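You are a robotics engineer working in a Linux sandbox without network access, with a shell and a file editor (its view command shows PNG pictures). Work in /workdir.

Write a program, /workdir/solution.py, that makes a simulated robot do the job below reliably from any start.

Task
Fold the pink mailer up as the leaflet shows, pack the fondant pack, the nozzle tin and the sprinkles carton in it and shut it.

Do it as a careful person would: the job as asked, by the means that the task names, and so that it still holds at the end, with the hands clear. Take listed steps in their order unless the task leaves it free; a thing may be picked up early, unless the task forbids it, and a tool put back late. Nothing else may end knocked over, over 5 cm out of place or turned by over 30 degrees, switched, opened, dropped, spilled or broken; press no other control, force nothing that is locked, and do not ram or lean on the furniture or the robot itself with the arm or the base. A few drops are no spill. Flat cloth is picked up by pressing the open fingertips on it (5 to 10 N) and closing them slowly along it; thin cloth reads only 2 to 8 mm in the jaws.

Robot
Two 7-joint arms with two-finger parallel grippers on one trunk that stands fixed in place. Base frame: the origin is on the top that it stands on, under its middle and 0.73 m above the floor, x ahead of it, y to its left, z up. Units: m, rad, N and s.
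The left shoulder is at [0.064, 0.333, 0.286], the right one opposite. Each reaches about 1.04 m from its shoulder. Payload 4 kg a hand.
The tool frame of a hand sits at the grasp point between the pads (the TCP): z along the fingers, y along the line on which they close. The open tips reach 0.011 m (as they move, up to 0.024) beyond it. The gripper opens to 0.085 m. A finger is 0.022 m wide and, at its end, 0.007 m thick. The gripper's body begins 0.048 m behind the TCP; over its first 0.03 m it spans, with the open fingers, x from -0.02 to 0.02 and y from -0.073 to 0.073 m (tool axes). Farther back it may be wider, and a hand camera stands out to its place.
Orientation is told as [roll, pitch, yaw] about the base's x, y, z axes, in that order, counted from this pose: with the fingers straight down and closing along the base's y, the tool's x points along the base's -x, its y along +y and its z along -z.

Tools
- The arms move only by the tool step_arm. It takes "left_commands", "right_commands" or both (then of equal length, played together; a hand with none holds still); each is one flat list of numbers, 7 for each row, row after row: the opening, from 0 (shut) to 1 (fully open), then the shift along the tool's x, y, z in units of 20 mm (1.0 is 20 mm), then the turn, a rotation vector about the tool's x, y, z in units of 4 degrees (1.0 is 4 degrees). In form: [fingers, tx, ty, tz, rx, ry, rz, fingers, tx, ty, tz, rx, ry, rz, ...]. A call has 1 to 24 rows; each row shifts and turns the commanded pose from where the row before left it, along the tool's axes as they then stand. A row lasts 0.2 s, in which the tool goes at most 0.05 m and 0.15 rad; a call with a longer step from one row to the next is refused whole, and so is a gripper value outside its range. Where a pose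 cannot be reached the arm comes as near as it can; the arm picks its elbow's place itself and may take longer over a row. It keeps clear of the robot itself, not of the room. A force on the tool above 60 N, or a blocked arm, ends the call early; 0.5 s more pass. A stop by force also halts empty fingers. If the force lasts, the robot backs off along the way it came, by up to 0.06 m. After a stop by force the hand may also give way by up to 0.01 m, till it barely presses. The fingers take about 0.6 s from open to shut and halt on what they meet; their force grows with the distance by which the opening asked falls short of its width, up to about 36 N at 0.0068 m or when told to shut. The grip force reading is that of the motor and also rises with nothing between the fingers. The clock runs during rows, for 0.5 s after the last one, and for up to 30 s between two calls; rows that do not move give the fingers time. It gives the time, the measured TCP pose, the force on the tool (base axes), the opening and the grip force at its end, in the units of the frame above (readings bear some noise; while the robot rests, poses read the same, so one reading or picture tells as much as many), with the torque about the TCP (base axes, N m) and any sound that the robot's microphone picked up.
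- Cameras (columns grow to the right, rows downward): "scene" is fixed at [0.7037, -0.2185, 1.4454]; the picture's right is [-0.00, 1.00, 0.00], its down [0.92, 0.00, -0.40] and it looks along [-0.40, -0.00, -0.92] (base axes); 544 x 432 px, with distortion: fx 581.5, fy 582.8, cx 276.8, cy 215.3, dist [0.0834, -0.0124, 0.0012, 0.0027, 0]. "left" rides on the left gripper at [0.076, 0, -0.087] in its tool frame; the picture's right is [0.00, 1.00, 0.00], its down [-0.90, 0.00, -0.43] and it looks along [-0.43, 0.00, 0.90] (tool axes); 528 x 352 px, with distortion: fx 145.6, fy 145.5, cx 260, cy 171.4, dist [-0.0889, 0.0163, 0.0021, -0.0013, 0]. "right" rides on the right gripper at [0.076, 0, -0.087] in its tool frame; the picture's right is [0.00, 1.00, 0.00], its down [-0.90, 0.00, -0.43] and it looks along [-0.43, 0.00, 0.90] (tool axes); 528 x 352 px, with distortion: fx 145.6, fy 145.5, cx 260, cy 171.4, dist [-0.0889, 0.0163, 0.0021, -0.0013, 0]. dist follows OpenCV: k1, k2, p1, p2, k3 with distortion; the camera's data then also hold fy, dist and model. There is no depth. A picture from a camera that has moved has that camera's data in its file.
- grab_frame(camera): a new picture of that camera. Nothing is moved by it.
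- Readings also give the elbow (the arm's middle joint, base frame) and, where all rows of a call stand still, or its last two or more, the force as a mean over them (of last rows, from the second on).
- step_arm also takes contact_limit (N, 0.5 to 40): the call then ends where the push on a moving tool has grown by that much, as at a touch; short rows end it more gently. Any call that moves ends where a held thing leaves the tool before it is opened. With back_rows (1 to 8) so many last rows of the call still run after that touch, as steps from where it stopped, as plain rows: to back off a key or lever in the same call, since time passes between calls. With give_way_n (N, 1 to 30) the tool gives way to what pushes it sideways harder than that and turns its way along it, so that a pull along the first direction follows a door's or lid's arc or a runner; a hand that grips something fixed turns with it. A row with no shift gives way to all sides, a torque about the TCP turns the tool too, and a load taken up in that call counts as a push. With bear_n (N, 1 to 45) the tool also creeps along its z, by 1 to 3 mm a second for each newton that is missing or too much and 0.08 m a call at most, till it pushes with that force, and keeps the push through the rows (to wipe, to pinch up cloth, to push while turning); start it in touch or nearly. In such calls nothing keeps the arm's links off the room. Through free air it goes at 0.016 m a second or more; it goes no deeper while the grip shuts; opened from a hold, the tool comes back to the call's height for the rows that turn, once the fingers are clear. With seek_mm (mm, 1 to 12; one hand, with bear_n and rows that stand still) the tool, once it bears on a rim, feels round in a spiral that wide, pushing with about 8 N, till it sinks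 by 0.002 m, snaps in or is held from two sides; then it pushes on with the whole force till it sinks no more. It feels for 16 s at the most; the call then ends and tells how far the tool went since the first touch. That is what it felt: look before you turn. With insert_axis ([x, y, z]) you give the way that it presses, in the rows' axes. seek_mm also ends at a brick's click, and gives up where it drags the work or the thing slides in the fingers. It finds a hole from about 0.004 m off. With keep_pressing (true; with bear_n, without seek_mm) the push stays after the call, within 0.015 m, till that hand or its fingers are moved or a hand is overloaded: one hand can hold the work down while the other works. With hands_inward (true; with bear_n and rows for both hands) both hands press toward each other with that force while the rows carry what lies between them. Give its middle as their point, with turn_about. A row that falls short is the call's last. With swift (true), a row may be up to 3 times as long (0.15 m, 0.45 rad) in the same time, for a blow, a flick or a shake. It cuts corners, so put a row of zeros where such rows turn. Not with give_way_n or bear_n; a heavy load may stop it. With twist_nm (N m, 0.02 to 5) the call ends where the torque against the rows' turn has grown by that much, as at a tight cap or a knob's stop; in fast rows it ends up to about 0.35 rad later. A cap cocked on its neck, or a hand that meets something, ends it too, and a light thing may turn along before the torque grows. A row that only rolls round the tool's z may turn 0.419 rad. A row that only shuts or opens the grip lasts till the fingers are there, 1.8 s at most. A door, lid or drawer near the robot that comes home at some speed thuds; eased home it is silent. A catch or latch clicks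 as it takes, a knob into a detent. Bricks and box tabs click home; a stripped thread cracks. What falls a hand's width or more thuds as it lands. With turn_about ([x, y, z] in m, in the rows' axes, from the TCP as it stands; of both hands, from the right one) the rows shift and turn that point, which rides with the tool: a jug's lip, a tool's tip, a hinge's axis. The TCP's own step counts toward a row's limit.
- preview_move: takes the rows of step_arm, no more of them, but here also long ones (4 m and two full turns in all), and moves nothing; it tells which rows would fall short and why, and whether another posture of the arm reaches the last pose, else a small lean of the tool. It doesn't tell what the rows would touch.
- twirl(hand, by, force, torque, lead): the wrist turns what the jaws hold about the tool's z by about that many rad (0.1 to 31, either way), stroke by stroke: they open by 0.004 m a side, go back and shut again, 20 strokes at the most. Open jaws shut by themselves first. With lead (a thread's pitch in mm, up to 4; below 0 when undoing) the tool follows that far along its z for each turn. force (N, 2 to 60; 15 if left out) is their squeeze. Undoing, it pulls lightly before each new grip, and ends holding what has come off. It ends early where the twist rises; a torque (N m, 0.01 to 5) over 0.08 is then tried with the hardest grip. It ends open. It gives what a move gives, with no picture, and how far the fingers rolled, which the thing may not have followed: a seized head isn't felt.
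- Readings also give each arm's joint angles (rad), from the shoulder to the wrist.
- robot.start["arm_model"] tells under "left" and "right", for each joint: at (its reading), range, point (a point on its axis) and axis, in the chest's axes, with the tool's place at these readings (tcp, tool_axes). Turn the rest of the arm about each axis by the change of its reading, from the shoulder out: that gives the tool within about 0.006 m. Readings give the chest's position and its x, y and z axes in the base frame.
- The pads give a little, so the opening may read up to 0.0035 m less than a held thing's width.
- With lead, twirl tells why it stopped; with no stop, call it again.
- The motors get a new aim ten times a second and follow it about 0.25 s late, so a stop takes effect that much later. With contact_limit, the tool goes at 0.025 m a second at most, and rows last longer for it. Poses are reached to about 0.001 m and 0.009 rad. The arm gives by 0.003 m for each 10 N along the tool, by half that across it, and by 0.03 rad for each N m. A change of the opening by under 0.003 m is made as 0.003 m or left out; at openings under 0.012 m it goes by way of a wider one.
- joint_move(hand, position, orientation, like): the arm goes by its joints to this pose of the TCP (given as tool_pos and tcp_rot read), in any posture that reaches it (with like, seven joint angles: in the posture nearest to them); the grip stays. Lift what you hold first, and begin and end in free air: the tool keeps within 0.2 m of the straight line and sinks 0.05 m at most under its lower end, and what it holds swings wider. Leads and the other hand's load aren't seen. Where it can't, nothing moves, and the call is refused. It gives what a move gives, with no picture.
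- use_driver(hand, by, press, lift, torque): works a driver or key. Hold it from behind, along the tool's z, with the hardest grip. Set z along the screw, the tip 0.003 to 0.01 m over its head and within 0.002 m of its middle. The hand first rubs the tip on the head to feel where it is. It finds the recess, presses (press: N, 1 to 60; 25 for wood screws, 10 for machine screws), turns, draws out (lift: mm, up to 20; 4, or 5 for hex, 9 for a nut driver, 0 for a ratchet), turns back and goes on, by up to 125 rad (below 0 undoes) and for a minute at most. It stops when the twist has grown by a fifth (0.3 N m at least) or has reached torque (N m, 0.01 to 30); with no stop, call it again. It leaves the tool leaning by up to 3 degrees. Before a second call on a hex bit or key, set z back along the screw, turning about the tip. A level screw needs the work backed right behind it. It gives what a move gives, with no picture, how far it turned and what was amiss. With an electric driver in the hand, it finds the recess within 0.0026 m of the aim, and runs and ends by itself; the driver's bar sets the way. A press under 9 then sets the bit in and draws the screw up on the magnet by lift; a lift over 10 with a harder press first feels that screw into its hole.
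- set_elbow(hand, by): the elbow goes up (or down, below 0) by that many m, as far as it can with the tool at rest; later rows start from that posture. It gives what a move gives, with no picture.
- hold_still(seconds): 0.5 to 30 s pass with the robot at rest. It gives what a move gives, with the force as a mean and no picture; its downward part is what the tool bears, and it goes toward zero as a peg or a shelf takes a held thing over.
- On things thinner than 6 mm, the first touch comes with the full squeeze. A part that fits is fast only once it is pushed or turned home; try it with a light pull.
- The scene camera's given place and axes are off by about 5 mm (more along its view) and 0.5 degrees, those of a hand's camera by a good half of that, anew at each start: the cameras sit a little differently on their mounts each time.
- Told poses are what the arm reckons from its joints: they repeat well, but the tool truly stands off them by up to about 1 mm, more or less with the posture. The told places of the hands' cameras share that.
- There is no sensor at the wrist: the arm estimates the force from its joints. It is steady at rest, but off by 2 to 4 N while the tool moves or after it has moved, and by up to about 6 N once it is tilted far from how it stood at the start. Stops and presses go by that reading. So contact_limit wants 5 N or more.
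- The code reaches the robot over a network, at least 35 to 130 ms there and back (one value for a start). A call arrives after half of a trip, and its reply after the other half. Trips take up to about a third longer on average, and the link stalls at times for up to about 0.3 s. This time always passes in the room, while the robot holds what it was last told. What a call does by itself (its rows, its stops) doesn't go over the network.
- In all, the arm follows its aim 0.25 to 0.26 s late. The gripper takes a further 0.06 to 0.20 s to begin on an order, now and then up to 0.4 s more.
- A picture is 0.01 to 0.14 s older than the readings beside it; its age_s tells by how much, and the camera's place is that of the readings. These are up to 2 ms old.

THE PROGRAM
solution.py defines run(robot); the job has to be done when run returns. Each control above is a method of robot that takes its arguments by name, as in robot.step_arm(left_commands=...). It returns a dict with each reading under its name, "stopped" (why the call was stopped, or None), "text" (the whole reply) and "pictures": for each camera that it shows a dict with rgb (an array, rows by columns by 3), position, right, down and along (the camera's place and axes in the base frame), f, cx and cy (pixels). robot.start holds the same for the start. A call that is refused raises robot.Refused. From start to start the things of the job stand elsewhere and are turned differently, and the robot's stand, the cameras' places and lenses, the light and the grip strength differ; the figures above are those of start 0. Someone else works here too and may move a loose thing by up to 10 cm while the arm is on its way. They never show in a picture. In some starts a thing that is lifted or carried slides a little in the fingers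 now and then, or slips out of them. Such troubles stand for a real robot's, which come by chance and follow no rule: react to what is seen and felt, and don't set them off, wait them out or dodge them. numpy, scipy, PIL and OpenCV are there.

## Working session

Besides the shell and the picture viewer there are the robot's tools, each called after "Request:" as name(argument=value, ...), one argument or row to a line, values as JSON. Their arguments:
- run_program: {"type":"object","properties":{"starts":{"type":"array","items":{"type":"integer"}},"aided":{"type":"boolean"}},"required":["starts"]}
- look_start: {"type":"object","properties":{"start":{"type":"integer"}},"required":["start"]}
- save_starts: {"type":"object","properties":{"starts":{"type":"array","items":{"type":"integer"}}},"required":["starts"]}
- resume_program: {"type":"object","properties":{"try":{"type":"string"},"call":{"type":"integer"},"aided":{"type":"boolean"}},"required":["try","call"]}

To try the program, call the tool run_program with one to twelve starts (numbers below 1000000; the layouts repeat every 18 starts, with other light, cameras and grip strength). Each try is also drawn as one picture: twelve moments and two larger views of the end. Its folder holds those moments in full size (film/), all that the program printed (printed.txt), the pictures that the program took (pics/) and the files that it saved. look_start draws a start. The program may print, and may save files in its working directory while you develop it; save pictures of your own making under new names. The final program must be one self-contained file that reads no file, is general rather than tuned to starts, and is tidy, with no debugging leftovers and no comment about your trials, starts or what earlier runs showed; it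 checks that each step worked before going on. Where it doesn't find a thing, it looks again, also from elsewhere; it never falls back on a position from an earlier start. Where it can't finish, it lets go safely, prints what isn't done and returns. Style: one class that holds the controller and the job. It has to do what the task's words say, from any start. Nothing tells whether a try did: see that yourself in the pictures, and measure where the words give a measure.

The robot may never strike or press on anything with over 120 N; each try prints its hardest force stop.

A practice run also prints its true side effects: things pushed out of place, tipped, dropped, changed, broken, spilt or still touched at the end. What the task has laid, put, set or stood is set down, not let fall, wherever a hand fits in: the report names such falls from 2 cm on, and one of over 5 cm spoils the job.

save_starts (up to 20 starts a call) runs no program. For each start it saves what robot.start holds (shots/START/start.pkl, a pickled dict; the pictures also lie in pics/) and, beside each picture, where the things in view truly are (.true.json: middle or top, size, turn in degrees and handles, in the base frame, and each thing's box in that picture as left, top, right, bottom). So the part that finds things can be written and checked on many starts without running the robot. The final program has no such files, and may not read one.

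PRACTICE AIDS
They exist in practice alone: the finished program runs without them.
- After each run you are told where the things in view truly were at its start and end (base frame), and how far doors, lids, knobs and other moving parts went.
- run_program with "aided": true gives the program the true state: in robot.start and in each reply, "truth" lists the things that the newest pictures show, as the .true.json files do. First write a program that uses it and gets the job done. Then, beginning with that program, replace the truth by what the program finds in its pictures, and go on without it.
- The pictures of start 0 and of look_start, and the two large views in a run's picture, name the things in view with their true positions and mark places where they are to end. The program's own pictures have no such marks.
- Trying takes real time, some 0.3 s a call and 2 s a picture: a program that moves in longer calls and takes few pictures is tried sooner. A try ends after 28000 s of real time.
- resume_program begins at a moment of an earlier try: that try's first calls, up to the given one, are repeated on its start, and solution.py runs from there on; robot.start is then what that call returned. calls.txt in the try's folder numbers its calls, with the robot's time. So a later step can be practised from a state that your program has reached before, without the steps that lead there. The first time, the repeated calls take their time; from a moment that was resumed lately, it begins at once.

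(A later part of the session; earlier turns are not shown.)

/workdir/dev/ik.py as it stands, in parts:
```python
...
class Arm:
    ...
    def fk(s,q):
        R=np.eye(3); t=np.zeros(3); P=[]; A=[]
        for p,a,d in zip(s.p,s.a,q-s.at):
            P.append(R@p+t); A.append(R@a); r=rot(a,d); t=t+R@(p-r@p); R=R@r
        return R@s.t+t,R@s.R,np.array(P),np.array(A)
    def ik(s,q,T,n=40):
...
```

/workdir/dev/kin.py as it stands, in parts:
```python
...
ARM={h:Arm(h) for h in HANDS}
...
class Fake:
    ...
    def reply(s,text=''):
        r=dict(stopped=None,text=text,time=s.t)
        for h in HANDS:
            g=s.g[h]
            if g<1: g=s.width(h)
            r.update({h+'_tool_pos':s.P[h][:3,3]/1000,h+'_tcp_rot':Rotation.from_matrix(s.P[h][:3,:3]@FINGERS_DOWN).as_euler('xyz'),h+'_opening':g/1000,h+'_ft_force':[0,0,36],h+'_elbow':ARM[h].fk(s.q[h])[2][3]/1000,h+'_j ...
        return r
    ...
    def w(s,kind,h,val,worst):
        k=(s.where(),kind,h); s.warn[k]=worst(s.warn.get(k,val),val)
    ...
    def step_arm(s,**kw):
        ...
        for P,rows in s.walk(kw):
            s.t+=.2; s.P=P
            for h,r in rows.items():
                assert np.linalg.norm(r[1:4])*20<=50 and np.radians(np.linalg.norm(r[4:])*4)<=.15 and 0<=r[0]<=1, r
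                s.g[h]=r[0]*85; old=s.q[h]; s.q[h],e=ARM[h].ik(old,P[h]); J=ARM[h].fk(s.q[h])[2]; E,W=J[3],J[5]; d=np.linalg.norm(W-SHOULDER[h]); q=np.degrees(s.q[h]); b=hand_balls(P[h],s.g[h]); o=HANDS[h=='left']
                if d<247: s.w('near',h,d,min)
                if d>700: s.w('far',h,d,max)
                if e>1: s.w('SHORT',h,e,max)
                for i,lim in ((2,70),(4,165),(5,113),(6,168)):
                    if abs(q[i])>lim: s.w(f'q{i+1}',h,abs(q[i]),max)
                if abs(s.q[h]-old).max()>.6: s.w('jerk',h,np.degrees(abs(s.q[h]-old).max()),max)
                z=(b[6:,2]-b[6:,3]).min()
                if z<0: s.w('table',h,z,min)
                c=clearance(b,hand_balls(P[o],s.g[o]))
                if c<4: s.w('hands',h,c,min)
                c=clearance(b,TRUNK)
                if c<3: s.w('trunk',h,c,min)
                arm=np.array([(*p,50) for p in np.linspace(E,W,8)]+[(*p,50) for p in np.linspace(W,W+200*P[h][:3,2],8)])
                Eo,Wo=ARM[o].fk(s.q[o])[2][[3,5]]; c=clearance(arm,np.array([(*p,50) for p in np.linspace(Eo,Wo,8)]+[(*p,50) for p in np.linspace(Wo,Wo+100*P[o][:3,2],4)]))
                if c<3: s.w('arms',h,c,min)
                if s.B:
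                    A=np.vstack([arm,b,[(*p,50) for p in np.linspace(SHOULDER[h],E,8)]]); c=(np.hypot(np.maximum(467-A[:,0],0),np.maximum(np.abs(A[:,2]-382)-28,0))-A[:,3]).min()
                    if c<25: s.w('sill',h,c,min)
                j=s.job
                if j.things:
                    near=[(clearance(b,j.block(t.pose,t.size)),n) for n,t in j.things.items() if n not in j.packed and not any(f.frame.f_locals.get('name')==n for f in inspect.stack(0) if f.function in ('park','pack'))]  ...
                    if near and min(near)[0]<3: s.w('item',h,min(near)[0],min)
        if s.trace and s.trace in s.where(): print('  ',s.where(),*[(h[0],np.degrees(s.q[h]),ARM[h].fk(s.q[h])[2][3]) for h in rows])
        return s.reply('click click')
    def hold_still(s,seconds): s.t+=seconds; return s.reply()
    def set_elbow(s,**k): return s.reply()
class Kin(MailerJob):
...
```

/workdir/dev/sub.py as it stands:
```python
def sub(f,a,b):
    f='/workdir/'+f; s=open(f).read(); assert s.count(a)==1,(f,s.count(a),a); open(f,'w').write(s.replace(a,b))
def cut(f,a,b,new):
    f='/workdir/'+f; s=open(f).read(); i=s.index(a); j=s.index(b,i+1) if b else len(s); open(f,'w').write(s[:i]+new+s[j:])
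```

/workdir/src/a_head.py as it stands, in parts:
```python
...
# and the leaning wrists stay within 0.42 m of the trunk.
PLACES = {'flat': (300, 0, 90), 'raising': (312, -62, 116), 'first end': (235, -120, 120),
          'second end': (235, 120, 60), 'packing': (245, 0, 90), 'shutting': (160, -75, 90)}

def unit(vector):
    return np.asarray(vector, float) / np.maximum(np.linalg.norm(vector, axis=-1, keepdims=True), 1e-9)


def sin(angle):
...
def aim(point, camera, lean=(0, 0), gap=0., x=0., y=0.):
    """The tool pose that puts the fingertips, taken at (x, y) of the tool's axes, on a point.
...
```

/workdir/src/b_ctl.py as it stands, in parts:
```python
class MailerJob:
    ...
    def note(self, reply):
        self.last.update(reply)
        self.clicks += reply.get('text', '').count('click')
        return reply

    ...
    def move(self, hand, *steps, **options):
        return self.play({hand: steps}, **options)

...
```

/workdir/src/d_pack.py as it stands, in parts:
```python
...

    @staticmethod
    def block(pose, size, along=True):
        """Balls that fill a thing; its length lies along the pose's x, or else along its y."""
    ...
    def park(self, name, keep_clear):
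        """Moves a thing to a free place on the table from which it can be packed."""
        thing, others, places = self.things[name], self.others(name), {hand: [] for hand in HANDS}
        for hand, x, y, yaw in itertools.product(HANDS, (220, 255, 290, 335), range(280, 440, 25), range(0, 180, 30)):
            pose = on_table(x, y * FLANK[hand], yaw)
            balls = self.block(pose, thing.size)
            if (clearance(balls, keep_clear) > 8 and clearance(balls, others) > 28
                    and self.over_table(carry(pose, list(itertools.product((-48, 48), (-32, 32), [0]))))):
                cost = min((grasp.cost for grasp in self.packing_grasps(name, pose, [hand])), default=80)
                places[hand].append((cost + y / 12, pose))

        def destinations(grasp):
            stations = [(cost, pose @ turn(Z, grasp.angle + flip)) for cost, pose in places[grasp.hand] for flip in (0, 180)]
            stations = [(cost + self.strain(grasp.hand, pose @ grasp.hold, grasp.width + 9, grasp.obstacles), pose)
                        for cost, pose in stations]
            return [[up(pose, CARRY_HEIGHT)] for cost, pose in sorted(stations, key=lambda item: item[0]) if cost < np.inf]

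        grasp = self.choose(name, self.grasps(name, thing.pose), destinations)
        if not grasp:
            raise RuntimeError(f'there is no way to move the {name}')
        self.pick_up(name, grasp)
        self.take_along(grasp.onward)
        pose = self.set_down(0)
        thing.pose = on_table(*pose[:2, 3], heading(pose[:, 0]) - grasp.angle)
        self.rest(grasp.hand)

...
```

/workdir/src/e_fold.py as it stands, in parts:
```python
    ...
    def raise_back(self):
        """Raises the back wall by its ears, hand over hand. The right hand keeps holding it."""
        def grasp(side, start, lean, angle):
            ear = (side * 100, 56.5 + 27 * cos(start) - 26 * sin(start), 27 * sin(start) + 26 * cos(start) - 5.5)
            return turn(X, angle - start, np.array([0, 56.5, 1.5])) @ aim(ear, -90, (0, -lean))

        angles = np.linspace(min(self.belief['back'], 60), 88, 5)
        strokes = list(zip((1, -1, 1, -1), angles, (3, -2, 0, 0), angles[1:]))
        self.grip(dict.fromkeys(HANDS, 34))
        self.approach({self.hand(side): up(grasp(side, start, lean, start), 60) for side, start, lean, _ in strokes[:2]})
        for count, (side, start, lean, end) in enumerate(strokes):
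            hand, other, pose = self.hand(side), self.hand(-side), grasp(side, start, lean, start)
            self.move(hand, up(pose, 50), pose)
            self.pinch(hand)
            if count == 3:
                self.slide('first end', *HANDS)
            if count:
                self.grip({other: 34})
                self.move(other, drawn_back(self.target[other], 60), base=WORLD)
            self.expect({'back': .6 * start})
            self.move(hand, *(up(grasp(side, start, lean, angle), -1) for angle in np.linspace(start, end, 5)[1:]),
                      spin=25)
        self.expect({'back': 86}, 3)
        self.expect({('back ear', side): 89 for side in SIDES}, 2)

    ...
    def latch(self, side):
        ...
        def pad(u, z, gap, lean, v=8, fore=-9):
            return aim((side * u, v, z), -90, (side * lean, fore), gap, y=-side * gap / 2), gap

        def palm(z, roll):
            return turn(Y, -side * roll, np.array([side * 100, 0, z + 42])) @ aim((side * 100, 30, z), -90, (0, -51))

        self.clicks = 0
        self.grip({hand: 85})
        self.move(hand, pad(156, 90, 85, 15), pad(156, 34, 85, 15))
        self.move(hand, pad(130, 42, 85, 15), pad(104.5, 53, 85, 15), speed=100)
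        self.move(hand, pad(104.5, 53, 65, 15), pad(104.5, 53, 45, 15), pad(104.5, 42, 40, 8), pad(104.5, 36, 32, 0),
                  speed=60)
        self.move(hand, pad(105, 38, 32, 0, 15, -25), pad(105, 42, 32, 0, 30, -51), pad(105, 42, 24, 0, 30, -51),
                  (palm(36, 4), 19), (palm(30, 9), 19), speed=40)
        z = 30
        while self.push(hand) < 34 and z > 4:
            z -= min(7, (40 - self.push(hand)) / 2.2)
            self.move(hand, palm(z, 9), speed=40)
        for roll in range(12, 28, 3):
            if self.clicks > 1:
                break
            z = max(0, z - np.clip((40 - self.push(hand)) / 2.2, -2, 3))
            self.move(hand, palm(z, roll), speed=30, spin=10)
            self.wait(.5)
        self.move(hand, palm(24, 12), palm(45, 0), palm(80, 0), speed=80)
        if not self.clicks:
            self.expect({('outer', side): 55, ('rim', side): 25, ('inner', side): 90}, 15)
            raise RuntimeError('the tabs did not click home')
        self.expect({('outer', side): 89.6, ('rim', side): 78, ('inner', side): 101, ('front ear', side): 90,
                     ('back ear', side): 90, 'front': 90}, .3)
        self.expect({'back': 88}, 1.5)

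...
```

```bash
cd /workdir/dev; python3 - <<'E'
from sub import *
sub('src/e_fold.py',"""        angles = np.linspace(min(self.belief['back'], 60), 88, 5)
        strokes = list(zip((1, -1, 1, -1), angles, (3, -2, 0, 0), angles[1:]))
""","""        angles = np.maximum((0, 24, 40, 66, 88), min(self.belief['back'], 66))
        strokes = list(zip((1, -1, 1, -1), angles, (3, -3, 0, 10), angles[1:]))
""")
cut('src/a_head.py',"PLACES = {","\n\n\ndef unit","""PLACES = {'flat': (300, 0, 90), 'raising': (315, -58, 120), 'first end': (228, -52, 90),
          'second end': (230, 100, 70), 'packing': (245, 0, 90), 'shutting': (160, -75, 90)}""")
sub('src/b_ctl.py',"    @staticmethod\n    def posture(",'''    def raise_elbow(self, hand):
        """An elbow that has drifted sideways would swing far ahead when the hand leans."""
        self.note(self.robot.set_elbow(hand=hand, by=.15))

    @staticmethod
    def posture(''')
sub('src/e_fold.py',"""        self.move(hand, pad(105, 38, 32, 0, 15, -25), pad(105, 42, 32, 0, 30, -51), pad(105, 42, 24, 0, 30, -51),
                  (palm(36, 4), 19), (palm(30, 9), 19), speed=40)""","""        self.move(hand, pad(105, 38, 32, 0, 15, -25), pad(105, 40, 32, 0, 21, -36), speed=40)
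        self.raise_elbow(hand)
        self.move(hand, pad(105, 42, 32, 0, 30, -51), pad(105, 42, 24, 0, 30, -51), (palm(36, 4), 19), (palm(30, 9), 19),
                  speed=40)""")
sub('src/d_pack.py',"(220, 255, 290, 335), range(280, 440, 25), range(0, 180, 30)):\n","(220, 255, 290, 335), range(280, 440, 25), range(0, 180, 30)):\n            if x > 300 and hand == 'left':\n                continue\n")
sub('dev/kin.py',"    def set_elbow(s,**k): return s.reply()","""    def set_elbow(s,hand,by):
        a=ARM[hand]; q=s.q[hand]; z0=a.fk(q)[2][3,2]; s.t+=2
        for i in range(100):
            t,R,P,A=a.fk(q); n=np.linalg.svd(np.vstack([np.cross(A,(t-P)/1000).T,A.T]))[2][-1]; g=np.cross(A[:3],P[3]-P[:3])[:,2]@n[:3]; new,e=a.ik(np.clip(q+.03*n*np.sign(g),a.lo,a.hi),s.P[hand])
            if e>1 or a.fk(new)[2][3,2]<=P[3,2]+.01 or P[3,2]>z0+1000*by: break
            q=new
        s.q[hand]=q; return s.reply()""")
sub('dev/kin.py',"if c<25: s.w('sill'","if c<15: s.w('sill'")
sub('dev/kin.py',"((2,70),(4,165)","((2,95),(4,165)")
E
(python3 kin.py 1  8 13 > /tmp/k1 2>&1 &  python3 kin.py 5 6 9 10 > /tmp/k2 2>&1; wait); cat /tmp/k1 /tmp/k2 | grep -v "fold_back_ear<crease_side hands\|is folded\|for pack"; TR=l python3 kin.py 10 | grep "lower_lid\|tuck_in\|latch" | sed 's/array//g; s/  */ /g' | uniq | cut -c1-200
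```

```text
   pick noz at [237. 309.] left angle 180 lean 16 cost 4 for park
   pick spr at [215. 180.] left angle 180 lean 8 cost 0 for park
1 sim 545s calls 265 pics 83 cpu 18
      raise_outer<second_end near right 242
   pick noz at [157. 322.] left angle 180 lean 48 cost 20 for park
   pick spr at [ 91. 226.] left angle 180 lean 32 cost 12 for park
8 sim 547s calls 265 pics 83 cpu 17
      raise_outer<second_end near right 242
   pick noz at [278. 151.] left angle 0 lean 8 cost 0 for park
   pick spr at [ 98. 193.] left angle 180 lean 32 cost 12 for park
13 sim 548s calls 270 pics 87 cpu 13
      raise_outer<second_end near right 242
   pick spr at [ 282. -186.] right angle 0 lean 8 cost 0 for park
   pick noz at [ 107. -192.] left angle 180 lean -8 cost 35 for park
5 sim 564s calls 271 pics 87 cpu 18
      fold_front q7 right 172
      slide<place q7 right 171
      let_go<place q7 right 171
      let_go<place sill left 12
      latch<first_end sill left -11
      let_go<first_end sill right 13
      let_go<first_end sill left -27
      raise_outer<second_end near right 242
      tuck_in sill right -2
   pick spr at [ 142. -210.] right angle 0 lean 24 cost 8 for park
   pick noz at [  14. -106.] left angle 0 lean 8 cost 26 for park
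6 sim 564s calls 272 pics 87 cpu 17
      park<make_way sill right 4
      let_go<place sill left 12
      latch<first_end sill left -11
      let_go<first_end sill right 13
      let_go<first_end sill left -27
      raise_outer<second_end near right 242
      tuck_in sill right -6
   pick spr at [ 372. -106.] right angle 180 lean -16 cost 12 for park
   pick noz at [  9. -92.] left angle 90 lean 8 cost 55 for park
9 sim 583s calls 276 pics 91 cpu 18
      park<make_way q3 right 133
      park<make_way q7 right 175
      park<make_way SHORT right 35
      park<make_way q6 right 117
      fold_front sill right 11
      fold_front q7 left 172
      let_go<place sill left 10
      latch<first_end sill left -11
      let_go<first_end sill right 13
      let_go<first_end sill left -27
      raise_outer<second_end near right 242
      tuck_in sill right 11
   pick noz at [ 130. -185.] right angle 180 lean 24 cost 8 for park
   pick spr at [ 70. -95.] left angle 180 lean 8 cost 25 for park
10 sim 573s calls 273 pics 87 cpu 14
      park<make_way sill right 4
      let_go<place sill left 12
      latch<first_end sill left -11
      let_go<first_end sill right 13
      let_go<first_end sill left -27
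      raise_outer<second_end near right 242
      tuck_in sill right -7
 latch<first_end ('l', ([ -9., 30., -63., 133., 26., 35., -72.]), ([261., 371., 654.]))
 latch<first_end ('l', ([ 10., 37., -43., 136., 37., 13., -81.]), ([308., 295., 624.]))
 latch<first_end ('l', ([ 14., 37., -48., 129., 33., 20., -83.]), ([306., 275., 623.]))
 latch<first_end ('l', ([ 24., 40., -43., 120., 31., 37., -87.]), ([307., 228., 611.]))
 latch<first_end ('l', ([ 9., 60., -53., 105., 19., 58., -66.]), ([418., 284., 503.]))
 latch<first_end ('l', ([ 40., 57., 3., 95., -26., 78., -24.]), ([336., 109., 514.]))
 latch<first_end ('l', ([ 35., 50., 0., 98., -27., 78., -18.]), ([325., 148., 557.]))
 latch<second_end ('r', ([ 30., 17., -33., 136., -2., 23., -79.]), ([ 169., -275., 689.]))
 latch<second_end ('r', ([ 41., 31., -23., 138., 4., 0., -82.]), ([ 223., -194., 649.]))
 latch<second_end ('r', ([ 43., 30., -23., 128., 3., 10., -83.]), ([ 217., -191., 651.]))
 latch<second_end ('r', ([ 48., 34., -19., 118., 3., 30., -86.]), ([ 223., -159., 634.]))
 latch<second_end ('r', ([ 18., 50., -38., 111., -8., 40., -61.]), ([ 367., -236., 558.]))
 latch<second_end ('r', ([ 39., 55., 1., 104., -42., 67., -29.]), ([ 331., -120., 530.]))
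 latch<second_end ('r', ([ 35., 47., -1., 109., -44., 66., -23.]), ([ 313., -159., 576.]))
 lower_lid ('l', ([ 10., 11., 10., 118., -2., 51., -89.]), ([139., 322., 699.])) ('r', ([ 12., 11., 12., 118., -3., 52., -88.]), ([ 139., -319., 699.]))
 lower_lid ('l', ([ 44., 3., -15., 125., 1., 56., -149.]), ([ 79., 320., 706.])) ('r', ([ 46., 3., -12., 125., 1., 56., -148.]), ([ 78., -319., 706.]))
 lower_lid ('l', ([ 45., 9., -15., 131., 3., 43., -152.]), ([112., 286., 701.])) ('r', ([ 47., 9., -12., 132., 3., 43., -151.]), ([ 110., -285., 701.]))
 pinch<lower_lid ('l', ([ 45., 9., -15., 131., 3., 43., -152.]), ([112., 286., 701.])) ('r', ([ 47., 9., -12., 132., 3., 43., -151.]), ([ 110., -285., 701.]))
 lower_lid ('l', ([ 31., 14., -31., 128., 12., 40., -66.]), ([146., 286., 696.])) ('r', ([ 33., 13., -28., 128., 11., 40., -65.]), ([ 142., -284., 696.]))
 lower_lid ('l', ([ 21., 45., -37., 105., -5., 59., -47.]), ([338., 229., 585.])) ('r', ([ 6., 36., -29., 123., -5., 56., -28.]), ([ 305., -309., 628.]))
 leave<lower_lid ('l', ([ 21., 45., -37., 105., -5., 59., -47.]), ([338., 229., 585.]))
 leave<lower_lid ('l', ([ 35., 8., -21., 116., -4., 61., -144.]), ([112., 301., 703.]))
 lower_lid ('l', ([ 35., 8., -21., 116., -4., 61., -144.]), ([112., 301., 703.]))
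 lower_lid ('l', ([ 30., 13., -54., 117., 19., 50., -22.]), ([141., 293., 697.]))
 lower_lid ('l', ([ 23., 44., -80., 101., 34., 70., 69.]), ([330., 226., 592.]))
 lower_lid ('l', ([ 26., 49., -73., 108., 40., 61., 66.]), ([346., 201., 567.]))
 lower_lid ('l', ([ 26., 50., -73., 108., 41., 61., 67.]), ([351., 202., 562.]))
 leave<lower_lid ('r', ([ 6., 36., -29., 123., -5., 56., -28.]), ([ 305., -309., 628.]))
 leave<lower_lid ('r', ([ 3., -7., -23., 130., -7., 64., -112.]), ([ 10., -338., 704.]))
 lower_lid ('l', ([ 25., 54., -69., 108., 46., 57., 68.]), ([370., 197., 538.]))
 lower_lid ('l', ([ 25., 51., -72., 107., 42., 60., 68.]), ([356., 202., 556.]))
 lower_lid ('l', ([ 24., 46., -77., 104., 36., 66., 69.]), ([338., 217., 581.]))
 latch<first_end sill left -11
 tuck_in sill right -7
```

```bash
cd /workdir/dev; python3 - <<'E'
from sub import *
sub('src/b_ctl.py',"        self.note(self.robot.set_elbow(hand=hand, by=.15))","        if abs(self.last[hand + '_joint angles'][2]) > .45:\n            self.note(self.robot.set_elbow(hand=hand, by=.15))")
sub('src/e_fold.py',"        self.move(hand, pad(156, 90, 85, 15), pad(156, 34, 85, 15))\n","        self.move(hand, pad(156, 90, 85, 15), pad(156, 34, 85, 15))\n        self.raise_elbow(hand)\n")
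sub('src/e_fold.py',"palm(80, 0), speed=80)\n","palm(80, 0), speed=80)\n        self.move(hand, aim((side * 120, -10, 125), -90, (0, -9)))\n")
sub('src/a_head.py',"'second end': (230, 100, 70)","'second end': (235, 112, 70)")
E
TR=tuck python3 kin.py 10 | sed 's/array//g; s/  */ /g' | uniq | cut -c1-200
```

```text
 pick noz at [ 130. -185.] right angle 180 lean 24 cost 8 for park
 pick spr at [ 70. -95.] left angle 180 lean 8 cost 25 for park
 pick fon at [107. 545.] left angle 180 lean 8 cost 0 for pack
 pick noz at [ 290. -355.] right angle 180 lean 8 cost 0 for pack
 pick spr at [290. 380.] left angle 180 lean 8 cost 0 for pack
 tuck_in ('r', ([ 3., -7., -23., 130., -7., 64., -112.]), ([ 10., -338., 704.]))
 tuck_in ('l', ([ 34., 50., -74., 96., 36., 68., 66.]), ([329., 160., 562.]))
 tuck_in ('r', ([-49., 70., 7., 133., -40., 76., -35.]), ([ 316., -632., 428.]))
 tuck_in ('l', ([ 40., 58., -63., 104., 46., 52., 59.]), ([336., 107., 512.]))
 tuck_in ('l', ([ 39., 59., -64., 104., 46., 52., 61.]), ([343., 114., 510.]))
 tuck_in ('r', ([-44., 76., -1., 142., -53., 65., -26.]), ([ 351., -616., 388.]))
 pinch<tuck_in ('r', ([-44., 76., -1., 142., -53., 65., -26.]), ([ 351., -616., 388.]))
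 tuck_in ('r', ([ -27., 85., 17., 138., -58., 82., -100.]), ([ 430., -527., 318.]))
 tuck_in ('r', ([-33., 80., 9., 139., -57., 75., -68.]), ([ 403., -563., 358.]))
 tuck_in ('r', ([-38., 73., 14., 138., -47., 79., -71.]), ([ 375., -582., 406.]))
 tuck_in ('r', ([-35., 76., 10., 142., -55., 74., -67.]), ([ 393., -566., 387.]))
 tuck_in ('r', ([ -23., 86., 23., 140., -57., 87., -121.]), ([ 444., -501., 310.]))
 tuck_in ('r', ([ -22., 89., 20., 135., -60., 88., -123.]), ([ 448., -492., 293.]))
 tuck_in ('r', ([ -30., 83., 27., 127., -48., 93., -122.]), ([ 418., -546., 335.]))
 tuck_in ('l', ([ 27., 52., -71., 102., 42., 63., 70.]), ([357., 189., 549.]))
 tuck_in ('l', ([ 28., 57., -66., 103., 47., 58., 70.]), ([375., 176., 519.]))
 tuck_in ('l', ([ 27., 56., -67., 103., 46., 59., 70.]), ([373., 180., 525.]))
 tuck_in ('l', ([ 24., 49., -75., 96., 37., 71., 75.]), ([349., 212., 568.]))
 tuck_in ('r', ([ -7., -5., -21., 131., -13., 63., -101.]), ([ 17., -330., 705.]))
 tuck_in ('r', ([ -3., -7., -28., 129., -7., 64., -111.]), ([ 8., -333., 704.]))
 tuck_in ('l', ([ -5., 8., -44., 125., 10., 45., -28.]), ([112., 341., 704.])) ('r', ([ -10., 4., -21., 124., 1., 56., -102.]), ([ 87., -341., 706.]))
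 tuck_in ('l', ([-13., 12., -18., 117., 5., 52., -97.]), ([141., 355., 698.])) ('r', ([-13., 12., -17., 117., 5., 52., -97.]), ([ 141., -355., 698.]))
The mailer is folded, packed and shut.
10 sim 578s calls 275 pics 87 cpu 13
 park<make_way sill right 4
 fold_back_ear<crease_side hands left 1
 fold_back_ear<crease_side hands right 1
 let_go<place sill left 12
 latch<first_end sill left -10
 let_go<first_end sill right 13
 tuck_in sill right -7
```

```bash
cd /workdir; ls; ls src dev; cat src/build.sh; cat src/a_head.py src/b_ctl.py
```

```text
__pycache__
dev
geo.py
pics
runs
shots
solution.py
src
start0
v
dev:
cam.py
e1.py
e10.py
e11.py
e12.py
e13.py
e14.py
e15.py
e16.py
e17.py
e18.py
e19.py
e2.py
e20.py
e21.py
e22.py
e23.py
e24.py
e25.py
e26.py
e27.py
e28.py
e29.py
e3.py
e30.py
e31.py
e32.py
e33.py
e34.py
e35.py
e36.py
e4.py
e5.py
e6.py
e7.py
e8.py
e9.py
ik.py
k2.py
kin.py
lay.py
lib.py
lib0.py
mont.py
o1.py
o2.py
o3.py
o4.py
o5.py
o6.py
off.py
p1.py
rep.py
st.py
sub.py
t.py
t2.py
tail.py
x1.py

src:
a_head.py
b_ctl.py
build.sh
c_vis.py
d_pack.py
e_fold.py
f_shut.py
g_run.py
#!/bin/bash
# usage: build.sh [dev tail files...]
cd /workdir
cat src/[a-z]_*.py > solution.py
for f in "$@"; do cat $f >> solution.py; done
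python3 -m py_compile solution.py && python3 -m pyflakes solution.py 2>/dev/null; wc -l solution.py
"""Folds the pink mailer, packs three things in it and shuts it.

Lengths are in mm and angles in degrees. The mailer's frame has its origin on the table under the middle of
the floor panel, u along the length and v toward the lid; `side` is +1 or -1 for the two ends of u.
"""
import itertools
import re
from types import SimpleNamespace

import cv2
import numpy as np
from scipy.optimize import least_squares
from scipy.spatial import cKDTree
from scipy.spatial.distance import cdist
from scipy.spatial.transform import Rotation

HANDS = ('left', 'right')
CAMERAS = (*HANDS, 'scene')
SIDES = (1, -1)
SITE = ('x', 'y', 'yaw')
FLANK = {'left': 1, 'right': -1}
X, Y, Z = np.eye(3)
WORLD = np.eye(4)
FINGERS_DOWN = np.diag([-1., 1., -1.])
SHOULDER = {hand: np.array([60, 330 * FLANK[hand], 286.]) for hand in HANDS}
WRIST = np.array([0, 0, -309, 1.])
RESTING_JOINTS = [0., .19, 0., 2.05, 0., .9, -1.6]
NEAREST_WRIST = 256
CARRY_HEIGHT = 36

# The arms' columns and the post between them, as balls: x, y, z, radius.
TRUNK = np.array([(60, y, z, 50) for y in (-330, 330) for z in range(10, 300, 25)]
                 + [(0, 0, z, 53) for z in (10, 40)] + [(x, 0, 95, 30) for x in range(-100, 51, 25)]
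                 + [(45 - z / 4, 0, z, 32) for z in range(120, 620, 25)], float)

# The things in the order of packing: their size, the share of their top that is printed pale, their place along u.
ITEMS = {'fondant pack': ((75, 42, 24), .58, -38), 'nozzle tin': ((70, 40, 22), 0, 38),
         'sprinkles carton': ((72, 38, 25), .35, 0)}

# Panels of the flat blank: parent, a point on the hinge, the hinge's axis, outline.
PANELS = {
    'floor': (None, (0, 0), X, [(-103, -56.5), (103, -56.5), (103, 56.5), (-103, 56.5)]),
    'front': ('floor', (0, -56.5), -X, [(-100, -114), (100, -114), (100, -56.5), (-100, -56.5)]),
    'back': ('floor', (0, 56.5), X, [(-100, 56.5), (100, 56.5), (100, 114.3), (-100, 114.3)]),
    'lid': ('back', (0, 114.3), X, [(-92, 114.3), (92, 114.3), (92, 224), (-92, 224)]),
    'tuck': ('lid', (0, 224), X, [(-87.5, 224), (87.5, 224), (87.5, 258), (75, 275), (-75, 275), (-87.5, 258)]),
}
for k in SIDES:
    for panel, parent, outline in (
            ('front ear', 'front', [(100, -59.5), (151.5, -60), (151.5, -96), (126, -110), (100, -113)]),
            ('back ear', 'back', [(100, 59.5), (151.5, 60), (151.5, 96), (126, 110), (100, 113)]),
            ('outer', 'floor', [(103, -57), (161.3, -57), (161.3, 57), (103, 57)]),
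            ('rim', ('outer', k), [(161.3, -54), (168.2, -54), (168.2, 54), (161.3, 54)]),
            ('inner', ('rim', k), [(168.2, -53.5), (224.3, -50.3), (224.3, 50.3), (168.2, 53.5)]),
            ('wing', 'lid', [(92, 116), (105, 119), (118, 131), (131, 146), (140.5, 165), (140.5, 199), (92, 218)])):
        PANELS[panel, k] = (parent, (k * outline[0][0], 0), -k * Y, [(k * u, v) for u, v in outline])
FLOOR_CORNERS = [(*corner, 0) for corner in PANELS['floor'][3]]

# Where the mailer lies for each stage (x, y, yaw). Its lid points toward the robot and rises beside the post,
# and the leaning wrists stay within 0.42 m of the trunk.
PLACES = {'flat': (300, 0, 90), 'raising': (315, -58, 120), 'first end': (228, -52, 90),
          'second end': (235, 112, 70), 'packing': (245, 0, 90), 'shutting': (160, -75, 90)}


def unit(vector):
    return np.asarray(vector, float) / np.maximum(np.linalg.norm(vector, axis=-1, keepdims=True), 1e-9)


def sin(angle):
    return np.sin(np.radians(angle))


def cos(angle):
    return np.cos(np.radians(angle))


def heading(vector):
    return np.degrees(np.arctan2(vector[1], vector[0]))


def wrap(angle):
    return (angle + 180) % 360 - 180


def square(size):
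    return np.ones((size, size), np.uint8)


def frame(origin=(0, 0, 0), axes=np.eye(3)):
    pose = np.eye(4)
    pose[:3, :3], pose[:3, 3] = axes, origin
    return pose


def turn(axis, angle, about=(0, 0, 0)):
    axes = cv2.Rodrigues(np.radians(angle) * np.asarray(axis, float))[0]
    return frame(about - axes @ about, axes)


def on_table(x, y, yaw):
    return frame((x, y, 0)) @ turn(Z, yaw)


def carry(pose, points):
    return np.asarray(points, float) @ pose[:3, :3].T + pose[:3, 3]


def up(pose, height):
    return frame((0, 0, height)) @ pose


def drawn_back(pose, distance):
    return pose @ frame((0, 0, -distance))


def tip_reach(gap):
    return np.sqrt(57 ** 2 - (gap / 2 - 5.7) ** 2) - 33


def aim(point, camera, lean=(0, 0), gap=0., x=0., y=0.):
    """The tool pose that puts the fingertips, taken at (x, y) of the tool's axes, on a point.

    The hand's camera stands toward the heading `camera`, and the wrist leans toward +u and +v by `lean`.
    """
    along = -unit([*np.tan(np.radians(lean)), 1])
    across = unit(np.cross(along, [cos(camera), sin(camera), 0]))
    axes = np.column_stack([np.cross(across, along), across, along])
    return frame(point - axes @ [x, y, tip_reach(gap)], axes)


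def glide(start, goal, count):
    """Places (x, y, yaw) from one to another; a half turn goes clockwise."""
    swing = wrap(goal[2] - start[2] + 60) - 60
    return np.linspace(start, (*goal[:2], start[2] + swing), count + 1)[1:]


def flap_path(length, radius, top):
    """Where a finger's edge goes, as (distance out from the hinge, height), to lift a flat flap and to fold it over."""
    lift = [((length - 7) * cos(a), length * sin(a) - a / 10) for a in (0, 4, 8, 14, 20, 26, 32, 38, 44)]
    over = [(radius * cos(a) + 1.5 * sin(a), 1.5 + radius * sin(a) - 1.5 * cos(a)) for a in np.linspace(80, top, 7)]
    return lift, [(.45 * length, .75 * length)] + over


def lid_frame(tilt):
    """The lid's frame on the standing back wall: the origin on its hinge and z along it."""
    return frame((0, np.interp(tilt, (-3, 30), (59.5, 55.2)), 59.3)) @ turn(X, tilt)


def hand_balls(pose, gap):
    """Balls that fill a hand; the first four are its fingertips."""
    y, z = gap / 2, tip_reach(gap)
    half = [(5, y + 3, z - 5, 6), (-5, y + 3, z - 5, 6), (0, y + 4, z - 22, 11), (0, y + 13, z - 46, 16),
            (0, y / 2 + 30, -58, 18), (0, y / 2 + 6, -48, 18), (0, 36, -82, 26), (60, 22, -155, 30)]
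    balls = np.array([(x, side * y, z, radius) for x, y, z, radius in half for side in SIDES]
                     + [(0, 0, -72, 26), (79, 0, -100, 25), (-40, 0, -102, 23), (0, 0, -309, 52)]
                     + [(0, 0, z, 43) for z in range(-120, -280, -38)], float)
    balls[:, :3] = carry(pose, balls[:, :3])
    return balls


def clearance(balls, others):
    return (cdist(balls[:, :3], others[:, :3]) - balls[:, 3:] - others[:, 3]).min(initial=1e3)


class MailerJob:
    """Steers the two arms, finds the things in the pictures and does the job."""

    def __init__(self, robot):
        self.robot, self.last, self.clicks = robot, {}, 0
        self.note(robot.start)
        self.target = {hand: self.measured(hand) for hand in HANDS}
        self.gap = {hand: min(85, self.opening(hand)) for hand in HANDS}
        self.edge_points, self.face_points = self.trace_blank()
        self.white = {camera: np.zeros(2) for camera in CAMERAS}
        self.belief = dict.fromkeys(['x', 'y', 'yaw', *PANELS, *itertools.product(CAMERAS, (*range(6), 'blur'))], 0.)
        self.expected = {}
        self.things, self.slipped, self.packed, self.held = {}, set(), [], None
        self.overview, self.room = [], 450

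    # ---- Readings ----

    def note(self, reply):
        self.last.update(reply)
        self.clicks += reply.get('text', '').count('click')
        return reply

    def measured(self, hand):
        axes = Rotation.from_euler('xyz', self.last[hand + '_tcp_rot']).as_matrix() @ FINGERS_DOWN
        return frame(1000 * np.array(self.last[hand + '_tool_pos']), axes)

    def opening(self, hand):
        return 1000 * self.last[hand + '_opening']

    def push(self, hand):
        """The force with which a hand presses down."""
        return self.last[hand + '_ft_force'][2]

    # ---- Moves ----

    @staticmethod
    def rows(start, marks):
        numbers = []
        for pose, gap in marks:
            step, start = np.linalg.inv(start) @ pose, pose
            numbers += [gap / 85, *step[:3, 3] / 20, *Rotation.from_matrix(step[:3, :3]).as_rotvec(degrees=True) / 4]
        return [float(number) for number in numbers]

    def send(self, marks, **options):
        """Runs each hand's rows, given as (pose, gap). Returns whether they ran to the end without a touch."""
        while all(marks.values()):
            reply = self.note(self.robot.step_arm(**options, **{
                hand + '_commands': self.rows(self.target[hand], rows[:24]) for hand, rows in marks.items()}))
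            stop = reply['stopped'] or ('a pose is out of reach' if 'out of reach' in reply['text'] else '')
            row = re.search(r'row (\d+)', stop)
            done = int(row[1]) if row else 24
            for hand, rows in marks.items():
                self.target[hand], self.gap[hand] = rows[:done][-1]
                if stop:
                    self.target[hand] = self.measured(hand)
            if 'held thing' in stop and not self.held:
                self.play({hand: [rows[:done][-1]] for hand, rows in marks.items()}, base=WORLD)
            elif stop and 'contact_limit' in options and 'held thing' not in stop:
                return False
            elif stop:
                raise RuntimeError(stop)
            marks = {hand: rows[done:] for hand, rows in marks.items()}
        return True

    def play(self, ways, speed=200, spin=37, base=None, **options):
        """Moves hands in step through poses of the mailer's frame, each given alone or as (pose, gap)."""
        base = self.box if base is None else base
        marks = {hand: [(self.target[hand], self.gap[hand])] for hand in ways}
        for steps in itertools.zip_longest(*ways.values()):
            legs = {}
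            for hand, step in zip(ways, steps):
                start, gap = marks[hand][-1]
                pose, gap = step if isinstance(step, tuple) else (step, gap)
                end = start if pose is None else base @ pose
                rotation = Rotation.from_matrix(start[:3, :3].T @ end[:3, :3]).as_rotvec(degrees=True)
                legs[hand] = (start, end[:3, 3] - start[:3, 3], rotation, gap)
            seconds = max(max(np.linalg.norm(shift) / speed, np.linalg.norm(rotation) / spin)
                          for _, shift, rotation, _ in legs.values())
            count = int(seconds / .2 - 1e-6) + 1
            for hand, (start, shift, rotation, gap) in legs.items():
                marks[hand] += [(frame(shift * share) @ start @ turn(rotation, share), gap)
                                for share in np.arange(1, count + 1) / count]
        return self.send({hand: rows[1:] for hand, rows in marks.items()}, **options)

    def move(self, hand, *steps, **options):
        return self.play({hand: steps}, **options)

    def grip(self, gaps):
        changes = {hand: [(self.target[hand], gap)] for hand, gap in gaps.items() if gap != self.gap[hand]}
        if changes:
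            self.send(changes)

    def pinch(self, *hands):
        self.grip(dict.fromkeys(hands, 0))
        if not all(.7 < self.opening(hand) < 9 for hand in hands):
            raise RuntimeError('the fingers missed the card')

    def wait(self, seconds):
        self.note(self.robot.hold_still(seconds=seconds))

    def raise_elbow(self, hand):
        """An elbow that has drifted sideways would swing far ahead when the hand leans."""
        if abs(self.last[hand + '_joint angles'][2]) > .45:
            self.note(self.robot.set_elbow(hand=hand, by=.15))

    @staticmethod
    def posture(hand, pose):
        """A pose's roll about the vertical, its lean in the rolled axes and the bearing of its wrist."""
        axis = np.cross(-Z, pose[:3, 2])
        lean = unit(axis) * np.degrees(np.arctan2(np.linalg.norm(axis), -pose[2, 2]))
        roll = heading((turn(lean, -1) @ pose)[:, 0])
        return roll, carry(turn(Z, -roll), lean), heading((pose @ WRIST)[:3] - SHOULDER[hand])

    def route(self, hand, goal, start=None, count=8):
        """Poses on to a goal that roll the way the last joint allows and keep the wrist off the shoulder."""
        now = start is None
        start = self.target[hand] if now else start
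        (roll, lean, bearing), (end_roll, end_lean, end_bearing) = self.posture(hand, start), self.posture(hand, goal)
        twist = wrap(roll - bearing)
        if now:
            joint = -FLANK[hand] * np.degrees(self.last[hand + '_joint angles'][6])
            twist = joint + wrap(twist - joint)
        rolled = wrap(end_roll - end_bearing) - twist + wrap(end_bearing - bearing)
        poses = []
        for share in np.arange(1, count) / count:
            pose = (frame((1 - share) * start[:3, 3] + share * goal[:3, 3]) @ turn(Z, roll + share * rolled)
                    @ turn((1 - share) * lean + share * end_lean, 1) @ turn(X, 180))
            arm = (pose @ WRIST)[:3] - SHOULDER[hand]
            lack = np.sqrt(max(0, NEAREST_WRIST ** 2 - arm[2] ** 2)) - np.hypot(*arm[:2])
            poses.append(frame(max(0, lack) * unit(arm * (1, 1, 0))) @ pose)
        return poses + [goal]

    def travel(self, goals, base=None):
        base = self.box if base is None else base
        goals = {hand: base @ goal for hand, goal in goals.items()}
        far = {hand: goal for hand, goal in goals.items() if np.abs(goal - self.target[hand]).max() > 1e-3}
        if far:
            self.play({hand: self.route(hand, goal) for hand, goal in far.items()}, 240, 42, WORLD)

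    def lift(self, hand, height):
        self.move(hand, up(self.target[hand], height), base=WORLD)

    @staticmethod
    def aside(hand):
        return aim((385, 320 * FLANK[hand], 170), 90 * FLANK[hand])

    def rest(self, *hands):
        """Takes hands out of the way, and straightens an arm whose elbow has drifted to one side."""
        self.travel({hand: self.aside(hand) for hand in hands or HANDS}, WORLD)
        for hand in hands or HANDS:
            if np.abs(np.subtract(self.last[hand + '_joint angles'], RESTING_JOINTS)).max() > .3:
                self.note(self.robot.joint_move(hand=hand, position=list(self.last[hand + '_tool_pos']), like=RESTING_JOINTS,
                                                orientation=list(self.last[hand + '_tcp_rot'])))
                self.target[hand] = self.measured(hand)

    def withdraw(self):
        """Sets down what is held, lets go of the card and takes both hands out of the way."""
        if self.held:
            self.let_down()
        for hand in HANDS:
            self.target[hand] = self.measured(hand)
        self.grip({hand: max(self.gap[hand], 30) for hand in HANDS})
        for hand in HANDS:
            if self.target[hand][2, 3] < 190:
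                try:
                    self.move(hand, drawn_back(self.target[hand], 45), base=WORLD, speed=80)
                except RuntimeError as trouble:
                    print(f'The {hand} hand cannot draw straight back: {trouble}')
                self.travel({hand: up(self.target[hand], max(0, 150 - self.target[hand][2, 3]))}, WORLD)
        self.rest()
```

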